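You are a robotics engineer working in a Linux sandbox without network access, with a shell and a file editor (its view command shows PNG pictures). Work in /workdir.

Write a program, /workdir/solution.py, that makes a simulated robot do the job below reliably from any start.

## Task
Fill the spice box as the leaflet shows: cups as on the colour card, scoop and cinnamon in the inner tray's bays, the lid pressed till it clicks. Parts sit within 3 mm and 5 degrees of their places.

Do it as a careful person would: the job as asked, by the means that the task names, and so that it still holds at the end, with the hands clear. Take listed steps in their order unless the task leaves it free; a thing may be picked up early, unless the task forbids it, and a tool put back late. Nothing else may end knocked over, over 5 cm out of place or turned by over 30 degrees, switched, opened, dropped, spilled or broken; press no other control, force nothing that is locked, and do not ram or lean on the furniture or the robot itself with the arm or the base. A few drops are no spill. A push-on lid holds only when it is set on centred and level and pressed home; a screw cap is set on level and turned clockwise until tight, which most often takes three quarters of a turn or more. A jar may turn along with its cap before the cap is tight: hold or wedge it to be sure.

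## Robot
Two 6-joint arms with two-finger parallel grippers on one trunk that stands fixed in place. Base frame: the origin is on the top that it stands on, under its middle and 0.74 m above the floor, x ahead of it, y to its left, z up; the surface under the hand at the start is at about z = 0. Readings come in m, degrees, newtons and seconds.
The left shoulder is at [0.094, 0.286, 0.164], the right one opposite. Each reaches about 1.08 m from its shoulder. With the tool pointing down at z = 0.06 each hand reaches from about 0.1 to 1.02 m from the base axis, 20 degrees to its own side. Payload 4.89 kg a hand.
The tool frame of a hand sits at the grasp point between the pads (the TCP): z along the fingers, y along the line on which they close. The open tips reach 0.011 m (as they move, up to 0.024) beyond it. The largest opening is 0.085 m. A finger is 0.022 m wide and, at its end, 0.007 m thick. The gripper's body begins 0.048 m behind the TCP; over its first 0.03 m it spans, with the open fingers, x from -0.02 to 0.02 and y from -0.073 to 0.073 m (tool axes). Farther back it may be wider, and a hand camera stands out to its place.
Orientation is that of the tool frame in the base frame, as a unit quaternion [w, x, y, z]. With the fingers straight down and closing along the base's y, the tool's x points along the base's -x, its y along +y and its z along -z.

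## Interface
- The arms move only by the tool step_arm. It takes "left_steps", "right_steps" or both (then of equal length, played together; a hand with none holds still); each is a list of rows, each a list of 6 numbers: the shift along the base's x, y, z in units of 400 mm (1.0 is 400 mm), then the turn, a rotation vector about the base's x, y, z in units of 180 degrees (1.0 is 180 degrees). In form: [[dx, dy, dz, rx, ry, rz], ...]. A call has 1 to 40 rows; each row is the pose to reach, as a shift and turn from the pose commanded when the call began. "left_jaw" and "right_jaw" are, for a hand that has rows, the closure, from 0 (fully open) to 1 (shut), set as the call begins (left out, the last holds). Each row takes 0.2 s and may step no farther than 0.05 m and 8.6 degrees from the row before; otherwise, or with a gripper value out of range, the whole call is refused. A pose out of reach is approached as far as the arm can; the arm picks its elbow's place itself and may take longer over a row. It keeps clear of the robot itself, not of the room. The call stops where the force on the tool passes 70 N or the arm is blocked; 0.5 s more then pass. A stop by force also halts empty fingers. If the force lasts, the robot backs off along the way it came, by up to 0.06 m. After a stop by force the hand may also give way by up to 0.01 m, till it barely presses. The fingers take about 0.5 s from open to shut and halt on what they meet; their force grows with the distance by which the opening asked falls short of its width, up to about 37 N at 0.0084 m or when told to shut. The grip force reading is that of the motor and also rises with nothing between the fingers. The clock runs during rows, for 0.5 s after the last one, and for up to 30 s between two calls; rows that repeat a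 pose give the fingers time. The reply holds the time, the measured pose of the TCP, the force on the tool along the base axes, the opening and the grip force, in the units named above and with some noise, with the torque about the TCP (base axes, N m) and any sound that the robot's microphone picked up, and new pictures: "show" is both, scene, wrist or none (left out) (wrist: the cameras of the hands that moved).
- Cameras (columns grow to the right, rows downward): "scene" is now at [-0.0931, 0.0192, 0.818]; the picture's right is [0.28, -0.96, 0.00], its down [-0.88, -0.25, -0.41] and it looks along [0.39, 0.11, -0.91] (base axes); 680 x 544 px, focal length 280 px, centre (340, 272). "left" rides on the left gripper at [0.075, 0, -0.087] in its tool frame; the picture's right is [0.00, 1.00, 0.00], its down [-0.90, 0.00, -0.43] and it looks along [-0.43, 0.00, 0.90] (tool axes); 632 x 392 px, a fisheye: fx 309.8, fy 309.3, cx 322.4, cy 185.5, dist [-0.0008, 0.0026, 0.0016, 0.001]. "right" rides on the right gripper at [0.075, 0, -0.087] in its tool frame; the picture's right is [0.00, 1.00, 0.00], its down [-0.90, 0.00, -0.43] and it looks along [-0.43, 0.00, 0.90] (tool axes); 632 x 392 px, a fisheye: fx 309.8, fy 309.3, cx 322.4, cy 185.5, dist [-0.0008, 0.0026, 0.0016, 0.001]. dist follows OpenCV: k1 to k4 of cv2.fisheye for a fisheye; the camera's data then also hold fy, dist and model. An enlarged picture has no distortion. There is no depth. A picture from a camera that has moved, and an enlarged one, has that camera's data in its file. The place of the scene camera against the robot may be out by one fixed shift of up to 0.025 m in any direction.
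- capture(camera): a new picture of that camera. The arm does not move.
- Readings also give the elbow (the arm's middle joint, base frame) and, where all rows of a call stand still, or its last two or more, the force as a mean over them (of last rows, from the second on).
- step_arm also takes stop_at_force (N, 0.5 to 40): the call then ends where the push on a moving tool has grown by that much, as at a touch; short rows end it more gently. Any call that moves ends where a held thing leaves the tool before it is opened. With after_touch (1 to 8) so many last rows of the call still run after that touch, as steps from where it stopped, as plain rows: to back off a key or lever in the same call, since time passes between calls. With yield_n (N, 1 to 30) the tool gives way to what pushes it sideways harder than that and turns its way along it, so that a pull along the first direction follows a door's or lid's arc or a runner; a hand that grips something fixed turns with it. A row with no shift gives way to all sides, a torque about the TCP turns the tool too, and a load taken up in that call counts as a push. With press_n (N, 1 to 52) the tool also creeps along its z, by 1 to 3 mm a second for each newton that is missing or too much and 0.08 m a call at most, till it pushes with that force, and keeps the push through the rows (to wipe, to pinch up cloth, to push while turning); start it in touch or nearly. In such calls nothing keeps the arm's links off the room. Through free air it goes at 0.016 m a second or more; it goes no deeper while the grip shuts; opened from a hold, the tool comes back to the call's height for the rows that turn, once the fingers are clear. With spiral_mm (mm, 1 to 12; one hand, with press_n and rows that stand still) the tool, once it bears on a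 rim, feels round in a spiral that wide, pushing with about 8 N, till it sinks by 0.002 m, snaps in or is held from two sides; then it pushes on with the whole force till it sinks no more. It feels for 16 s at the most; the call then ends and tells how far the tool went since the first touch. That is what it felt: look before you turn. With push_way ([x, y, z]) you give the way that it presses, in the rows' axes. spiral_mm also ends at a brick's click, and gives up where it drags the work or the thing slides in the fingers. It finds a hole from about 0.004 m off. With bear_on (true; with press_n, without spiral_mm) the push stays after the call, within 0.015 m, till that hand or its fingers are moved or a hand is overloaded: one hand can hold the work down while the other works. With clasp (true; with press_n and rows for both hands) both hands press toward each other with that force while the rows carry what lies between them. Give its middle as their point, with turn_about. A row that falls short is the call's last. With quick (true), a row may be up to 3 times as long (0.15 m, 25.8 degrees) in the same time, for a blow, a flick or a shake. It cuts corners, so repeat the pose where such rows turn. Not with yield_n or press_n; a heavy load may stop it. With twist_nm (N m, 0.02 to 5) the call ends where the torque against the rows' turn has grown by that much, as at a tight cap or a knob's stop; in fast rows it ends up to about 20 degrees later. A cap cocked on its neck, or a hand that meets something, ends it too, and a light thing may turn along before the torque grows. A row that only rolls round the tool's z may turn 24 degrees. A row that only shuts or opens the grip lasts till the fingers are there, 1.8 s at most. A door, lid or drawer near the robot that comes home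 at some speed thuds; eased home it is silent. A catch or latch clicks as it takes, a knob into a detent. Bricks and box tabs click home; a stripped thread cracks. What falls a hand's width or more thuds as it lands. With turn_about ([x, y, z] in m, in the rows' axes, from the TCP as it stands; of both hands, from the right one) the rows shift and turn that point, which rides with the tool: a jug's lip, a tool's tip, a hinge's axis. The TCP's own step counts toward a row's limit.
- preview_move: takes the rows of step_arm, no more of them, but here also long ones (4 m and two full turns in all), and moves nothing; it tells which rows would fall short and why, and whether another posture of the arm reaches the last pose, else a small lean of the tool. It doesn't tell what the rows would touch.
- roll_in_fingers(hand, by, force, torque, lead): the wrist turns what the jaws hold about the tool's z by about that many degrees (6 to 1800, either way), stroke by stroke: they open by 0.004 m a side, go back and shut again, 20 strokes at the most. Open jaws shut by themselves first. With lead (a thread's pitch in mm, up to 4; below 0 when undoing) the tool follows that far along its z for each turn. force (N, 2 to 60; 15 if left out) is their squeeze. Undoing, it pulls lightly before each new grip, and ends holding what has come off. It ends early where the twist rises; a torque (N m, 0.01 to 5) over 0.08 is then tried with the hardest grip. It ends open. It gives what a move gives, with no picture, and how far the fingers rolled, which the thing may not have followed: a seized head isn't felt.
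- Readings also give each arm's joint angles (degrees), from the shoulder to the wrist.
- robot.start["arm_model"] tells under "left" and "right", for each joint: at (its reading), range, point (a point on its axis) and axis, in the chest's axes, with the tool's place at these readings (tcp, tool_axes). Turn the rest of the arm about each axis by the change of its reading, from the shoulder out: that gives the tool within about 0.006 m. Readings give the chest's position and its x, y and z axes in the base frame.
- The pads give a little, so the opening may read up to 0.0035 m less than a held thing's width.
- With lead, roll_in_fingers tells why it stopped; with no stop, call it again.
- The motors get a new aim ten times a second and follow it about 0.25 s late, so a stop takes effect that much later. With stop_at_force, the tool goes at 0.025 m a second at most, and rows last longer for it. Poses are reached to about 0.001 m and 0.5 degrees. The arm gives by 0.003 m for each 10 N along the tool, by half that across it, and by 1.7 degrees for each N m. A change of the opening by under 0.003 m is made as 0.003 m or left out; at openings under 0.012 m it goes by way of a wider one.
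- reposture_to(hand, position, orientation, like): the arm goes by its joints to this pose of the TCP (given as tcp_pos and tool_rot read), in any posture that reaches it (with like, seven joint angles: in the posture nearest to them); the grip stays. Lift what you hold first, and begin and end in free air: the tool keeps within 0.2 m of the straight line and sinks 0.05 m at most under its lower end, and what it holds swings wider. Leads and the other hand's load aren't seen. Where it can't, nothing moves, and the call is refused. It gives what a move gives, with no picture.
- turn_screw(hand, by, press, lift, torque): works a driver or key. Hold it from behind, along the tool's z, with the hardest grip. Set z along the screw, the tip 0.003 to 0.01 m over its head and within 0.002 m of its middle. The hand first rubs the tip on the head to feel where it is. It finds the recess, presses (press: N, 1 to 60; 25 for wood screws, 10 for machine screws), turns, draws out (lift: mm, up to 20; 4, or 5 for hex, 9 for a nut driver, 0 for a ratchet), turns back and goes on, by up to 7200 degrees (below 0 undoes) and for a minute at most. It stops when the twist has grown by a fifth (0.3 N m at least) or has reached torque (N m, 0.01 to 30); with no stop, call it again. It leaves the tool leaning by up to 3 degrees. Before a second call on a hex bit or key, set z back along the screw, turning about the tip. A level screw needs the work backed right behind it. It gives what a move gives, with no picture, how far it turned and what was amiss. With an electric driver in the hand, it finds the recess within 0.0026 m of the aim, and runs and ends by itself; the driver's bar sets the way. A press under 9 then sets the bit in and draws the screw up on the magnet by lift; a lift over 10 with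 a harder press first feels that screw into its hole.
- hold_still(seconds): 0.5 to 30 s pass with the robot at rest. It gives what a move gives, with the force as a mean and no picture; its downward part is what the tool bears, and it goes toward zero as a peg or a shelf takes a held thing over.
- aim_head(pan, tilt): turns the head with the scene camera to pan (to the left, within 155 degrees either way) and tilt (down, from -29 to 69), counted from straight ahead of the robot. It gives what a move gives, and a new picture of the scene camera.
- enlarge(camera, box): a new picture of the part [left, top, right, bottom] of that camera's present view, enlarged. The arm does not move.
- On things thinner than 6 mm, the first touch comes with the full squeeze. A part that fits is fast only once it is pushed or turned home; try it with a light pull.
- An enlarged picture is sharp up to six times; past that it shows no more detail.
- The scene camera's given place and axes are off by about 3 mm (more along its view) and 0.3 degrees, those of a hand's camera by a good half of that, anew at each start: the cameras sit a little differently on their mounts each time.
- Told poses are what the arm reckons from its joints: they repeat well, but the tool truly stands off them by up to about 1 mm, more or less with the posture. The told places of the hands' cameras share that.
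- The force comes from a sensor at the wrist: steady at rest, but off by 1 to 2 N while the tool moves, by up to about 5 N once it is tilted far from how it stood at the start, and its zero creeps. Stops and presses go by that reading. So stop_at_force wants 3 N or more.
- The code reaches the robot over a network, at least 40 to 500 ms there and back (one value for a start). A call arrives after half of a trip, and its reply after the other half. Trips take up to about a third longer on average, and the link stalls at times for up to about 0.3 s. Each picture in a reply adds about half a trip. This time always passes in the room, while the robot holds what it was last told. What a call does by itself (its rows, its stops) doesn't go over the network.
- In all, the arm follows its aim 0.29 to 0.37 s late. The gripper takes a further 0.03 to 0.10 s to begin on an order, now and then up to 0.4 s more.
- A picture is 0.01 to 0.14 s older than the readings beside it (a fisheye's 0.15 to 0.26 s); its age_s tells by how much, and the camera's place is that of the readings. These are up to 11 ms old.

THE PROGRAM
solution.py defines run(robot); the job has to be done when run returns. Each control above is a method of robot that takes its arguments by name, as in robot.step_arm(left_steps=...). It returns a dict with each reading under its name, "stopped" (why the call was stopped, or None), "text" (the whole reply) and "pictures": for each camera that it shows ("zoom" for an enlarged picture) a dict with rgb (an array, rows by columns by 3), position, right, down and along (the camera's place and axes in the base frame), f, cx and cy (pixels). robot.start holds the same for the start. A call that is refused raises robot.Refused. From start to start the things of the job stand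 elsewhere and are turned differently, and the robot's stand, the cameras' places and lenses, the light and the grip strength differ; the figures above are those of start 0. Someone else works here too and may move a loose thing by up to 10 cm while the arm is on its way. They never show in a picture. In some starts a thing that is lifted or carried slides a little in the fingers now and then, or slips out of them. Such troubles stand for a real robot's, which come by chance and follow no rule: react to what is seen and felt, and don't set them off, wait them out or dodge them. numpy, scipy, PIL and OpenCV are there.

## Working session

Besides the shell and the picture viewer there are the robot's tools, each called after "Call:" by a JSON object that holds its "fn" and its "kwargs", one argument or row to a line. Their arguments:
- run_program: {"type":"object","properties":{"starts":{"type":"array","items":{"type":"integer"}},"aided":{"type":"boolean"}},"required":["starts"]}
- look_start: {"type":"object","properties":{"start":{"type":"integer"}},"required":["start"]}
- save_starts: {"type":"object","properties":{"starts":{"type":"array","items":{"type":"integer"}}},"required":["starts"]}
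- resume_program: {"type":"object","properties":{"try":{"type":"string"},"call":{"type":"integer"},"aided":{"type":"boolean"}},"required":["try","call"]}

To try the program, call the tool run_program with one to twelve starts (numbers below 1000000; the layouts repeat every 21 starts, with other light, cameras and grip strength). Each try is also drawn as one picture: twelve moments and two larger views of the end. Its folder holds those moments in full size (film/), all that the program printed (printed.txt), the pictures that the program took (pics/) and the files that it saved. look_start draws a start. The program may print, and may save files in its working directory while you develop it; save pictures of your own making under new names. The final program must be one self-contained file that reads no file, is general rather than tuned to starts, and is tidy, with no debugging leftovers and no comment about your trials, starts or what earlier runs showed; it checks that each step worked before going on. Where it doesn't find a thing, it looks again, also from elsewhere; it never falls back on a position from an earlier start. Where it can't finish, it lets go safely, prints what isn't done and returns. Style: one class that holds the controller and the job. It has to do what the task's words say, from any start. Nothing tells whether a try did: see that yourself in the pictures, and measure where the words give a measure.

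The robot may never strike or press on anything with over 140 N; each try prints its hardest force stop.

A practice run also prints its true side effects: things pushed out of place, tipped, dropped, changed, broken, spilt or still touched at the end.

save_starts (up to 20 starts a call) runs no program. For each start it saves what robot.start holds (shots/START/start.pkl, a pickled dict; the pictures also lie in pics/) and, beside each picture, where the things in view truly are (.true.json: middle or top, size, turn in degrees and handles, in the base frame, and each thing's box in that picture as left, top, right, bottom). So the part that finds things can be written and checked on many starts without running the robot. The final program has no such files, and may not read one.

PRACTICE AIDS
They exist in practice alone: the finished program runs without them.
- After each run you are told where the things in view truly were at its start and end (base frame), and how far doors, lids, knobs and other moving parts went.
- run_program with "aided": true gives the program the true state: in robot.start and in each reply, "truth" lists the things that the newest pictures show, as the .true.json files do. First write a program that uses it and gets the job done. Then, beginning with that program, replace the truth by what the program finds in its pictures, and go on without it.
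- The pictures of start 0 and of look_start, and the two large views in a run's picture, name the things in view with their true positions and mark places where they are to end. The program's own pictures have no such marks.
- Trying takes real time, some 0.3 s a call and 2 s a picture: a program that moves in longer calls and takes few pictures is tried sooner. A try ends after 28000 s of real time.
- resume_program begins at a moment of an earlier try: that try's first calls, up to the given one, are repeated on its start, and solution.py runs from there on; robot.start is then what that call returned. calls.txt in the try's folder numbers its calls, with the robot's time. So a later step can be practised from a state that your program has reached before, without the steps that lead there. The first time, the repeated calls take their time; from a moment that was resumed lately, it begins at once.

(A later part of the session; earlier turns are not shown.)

View /workdir/pics/odd4.png

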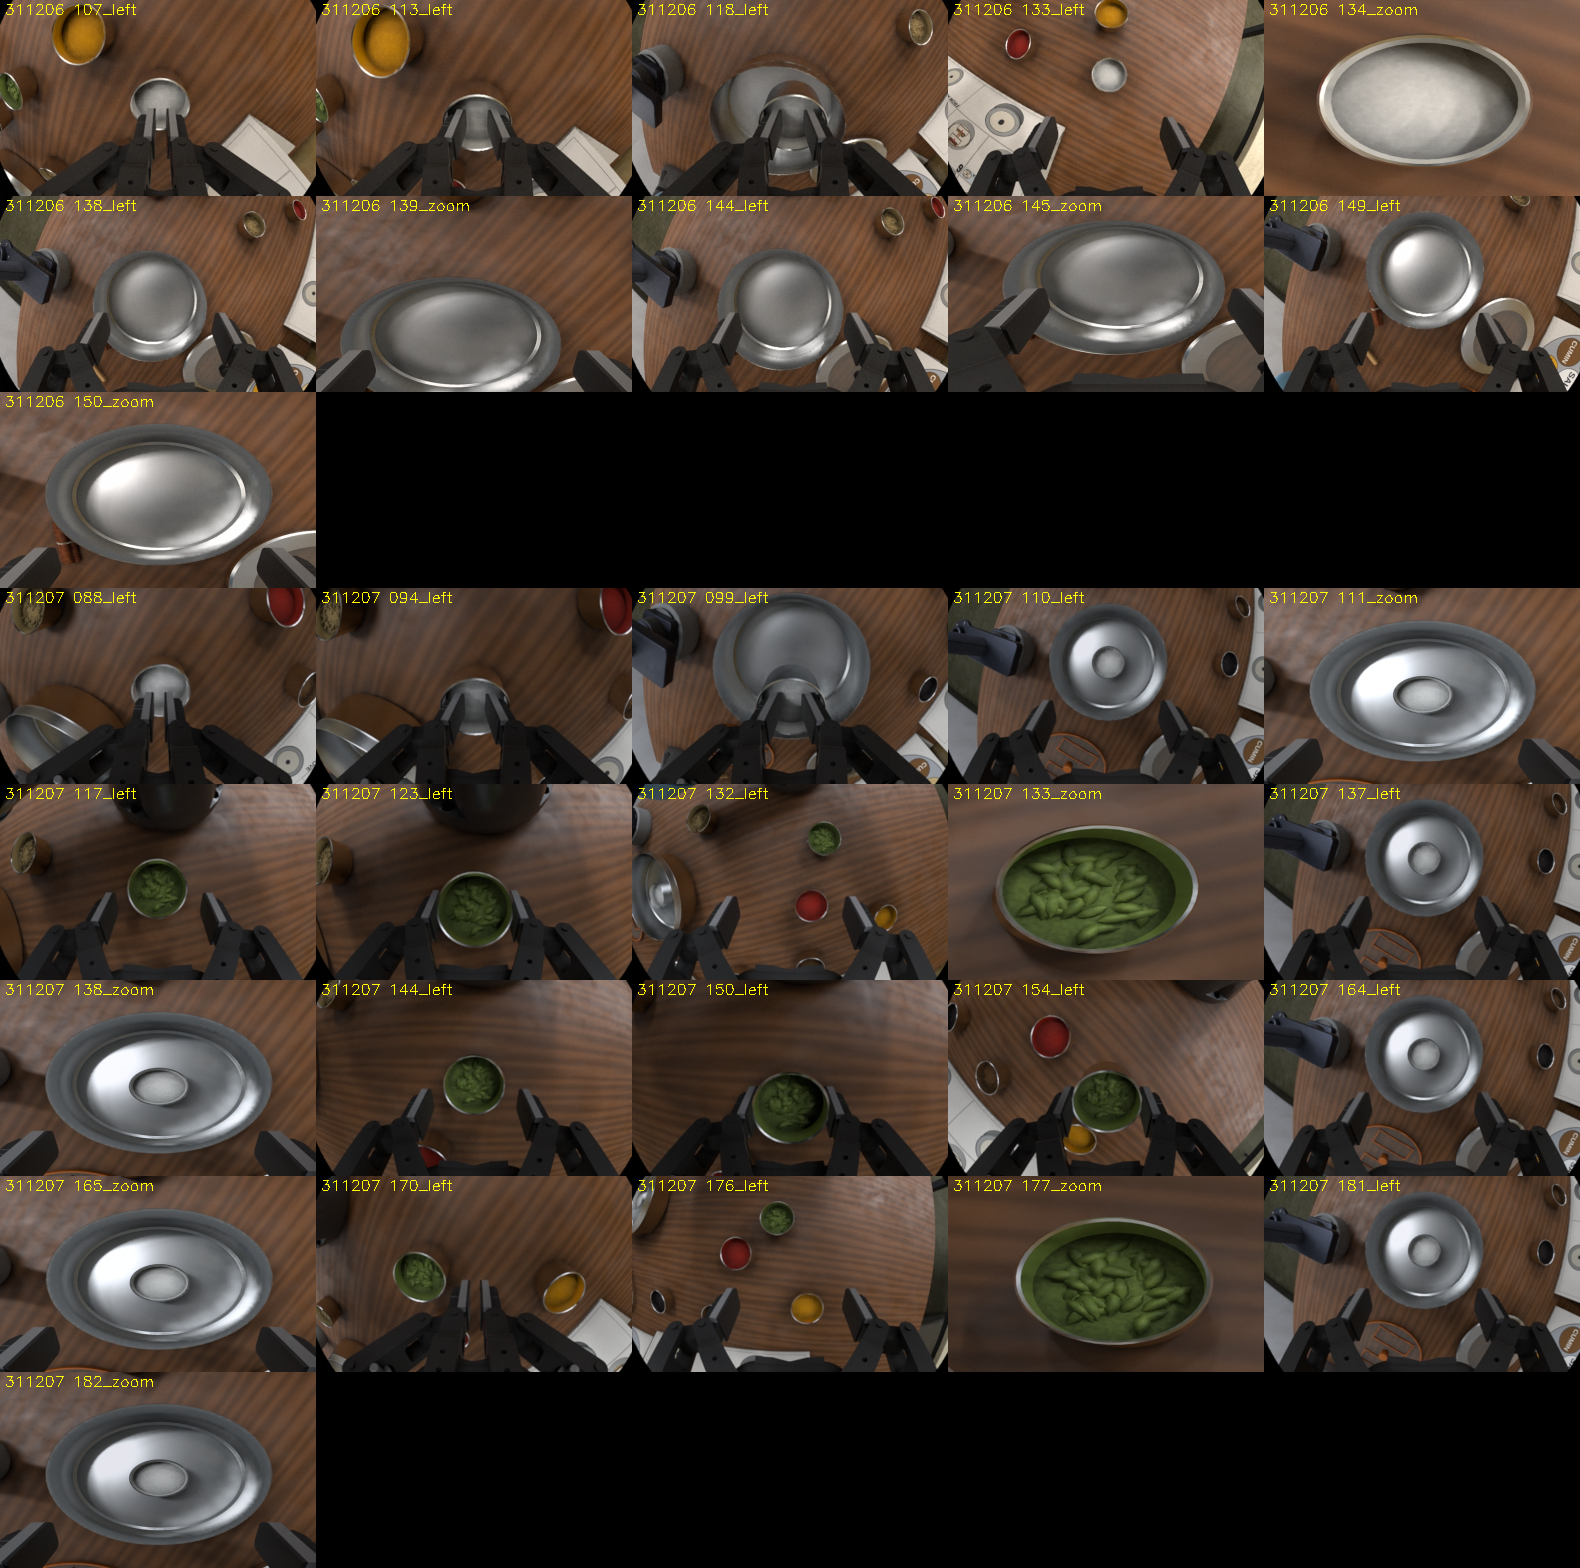

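View /workdir/pics/odd5.png

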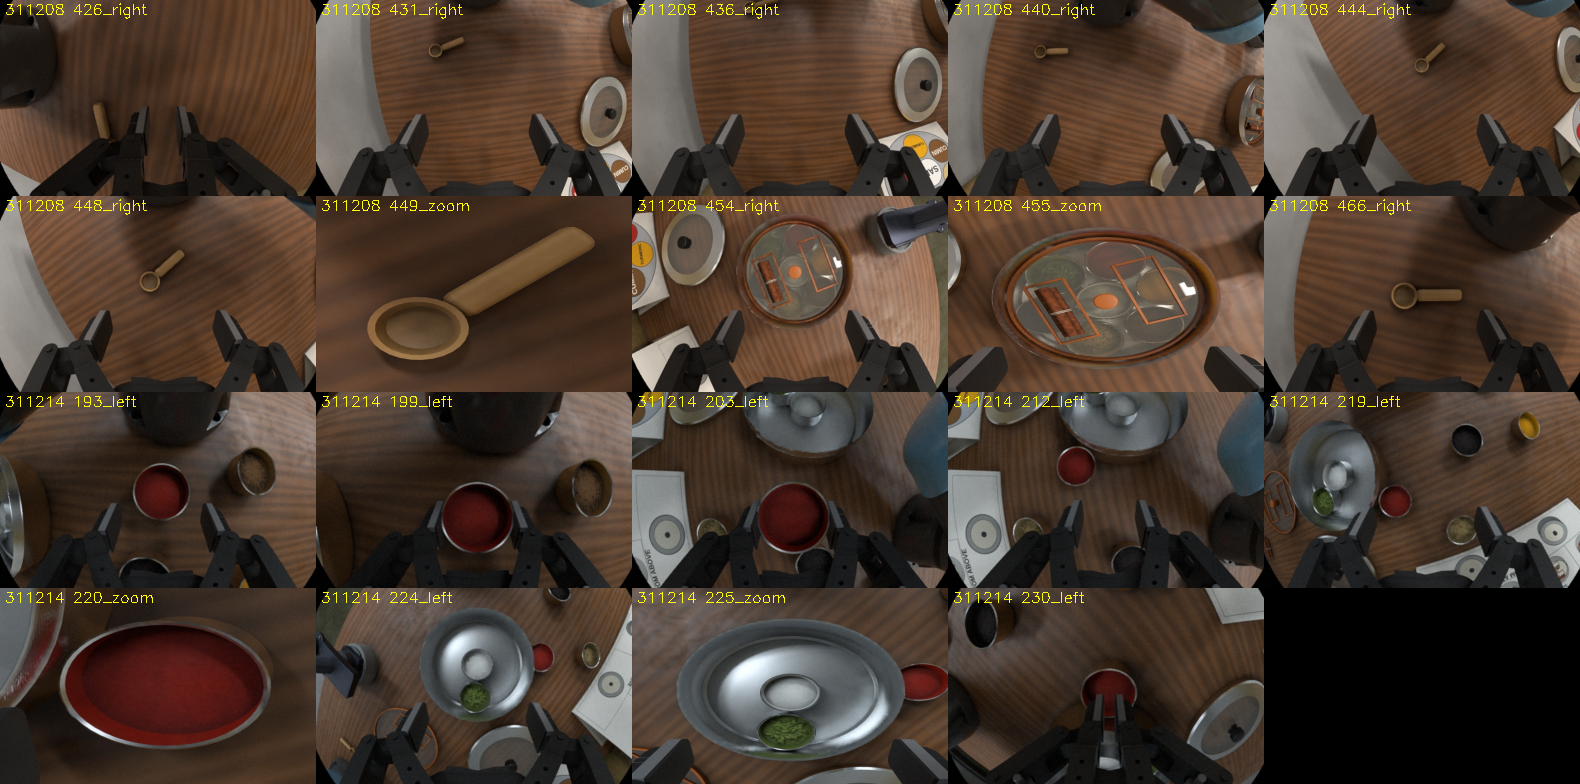

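View /workdir/pics/odd6.png

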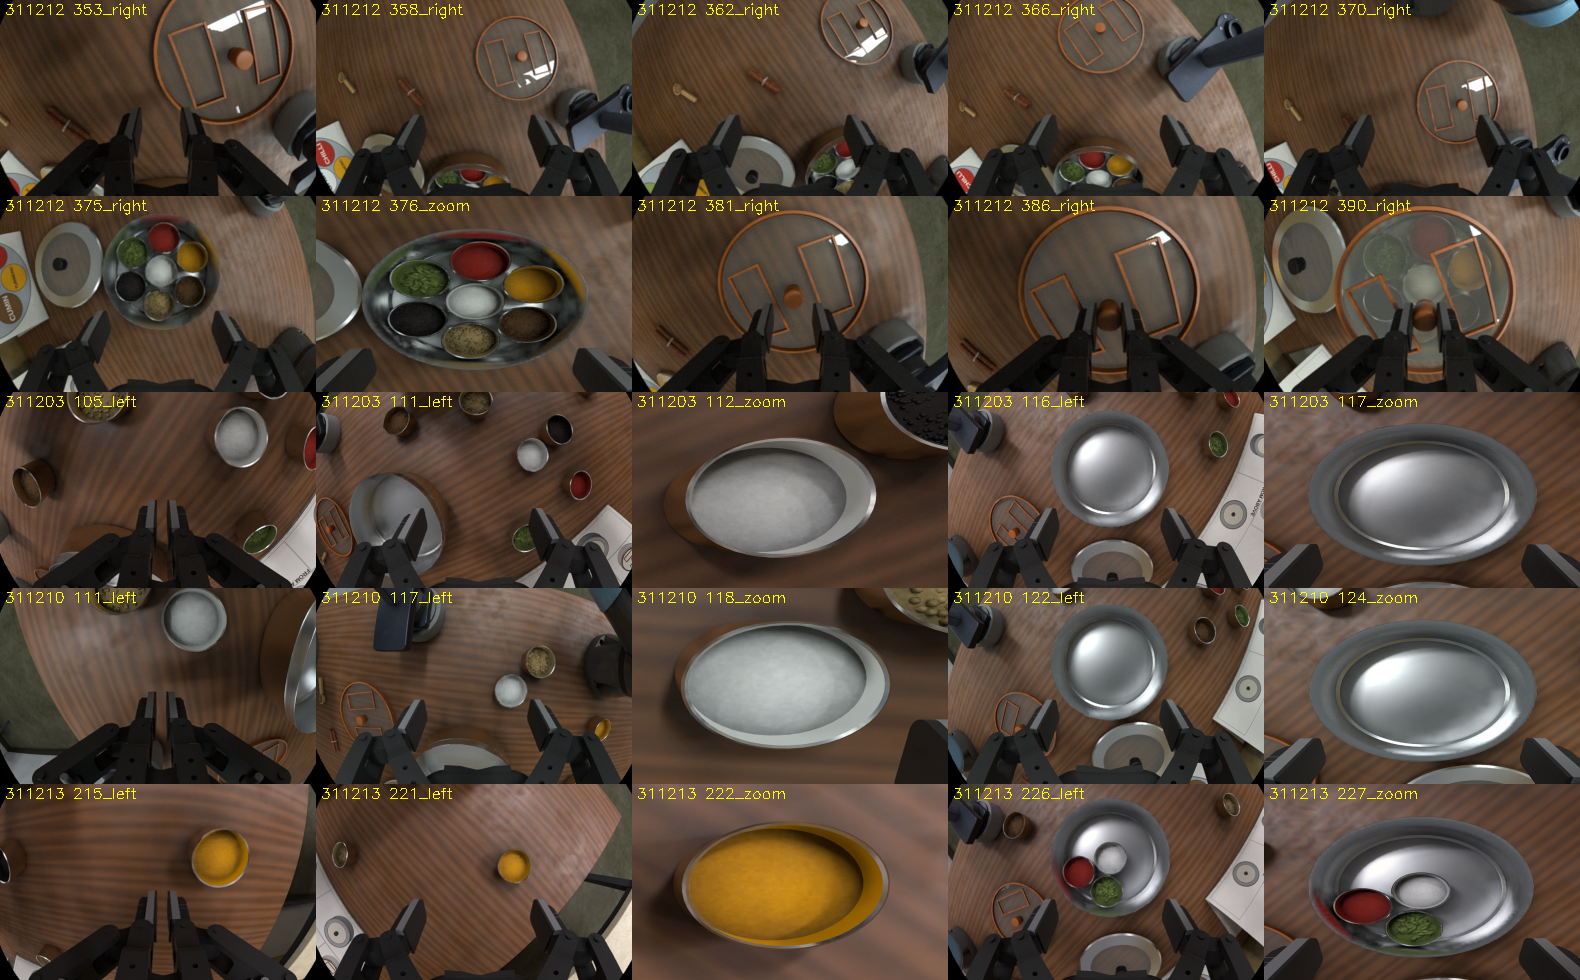

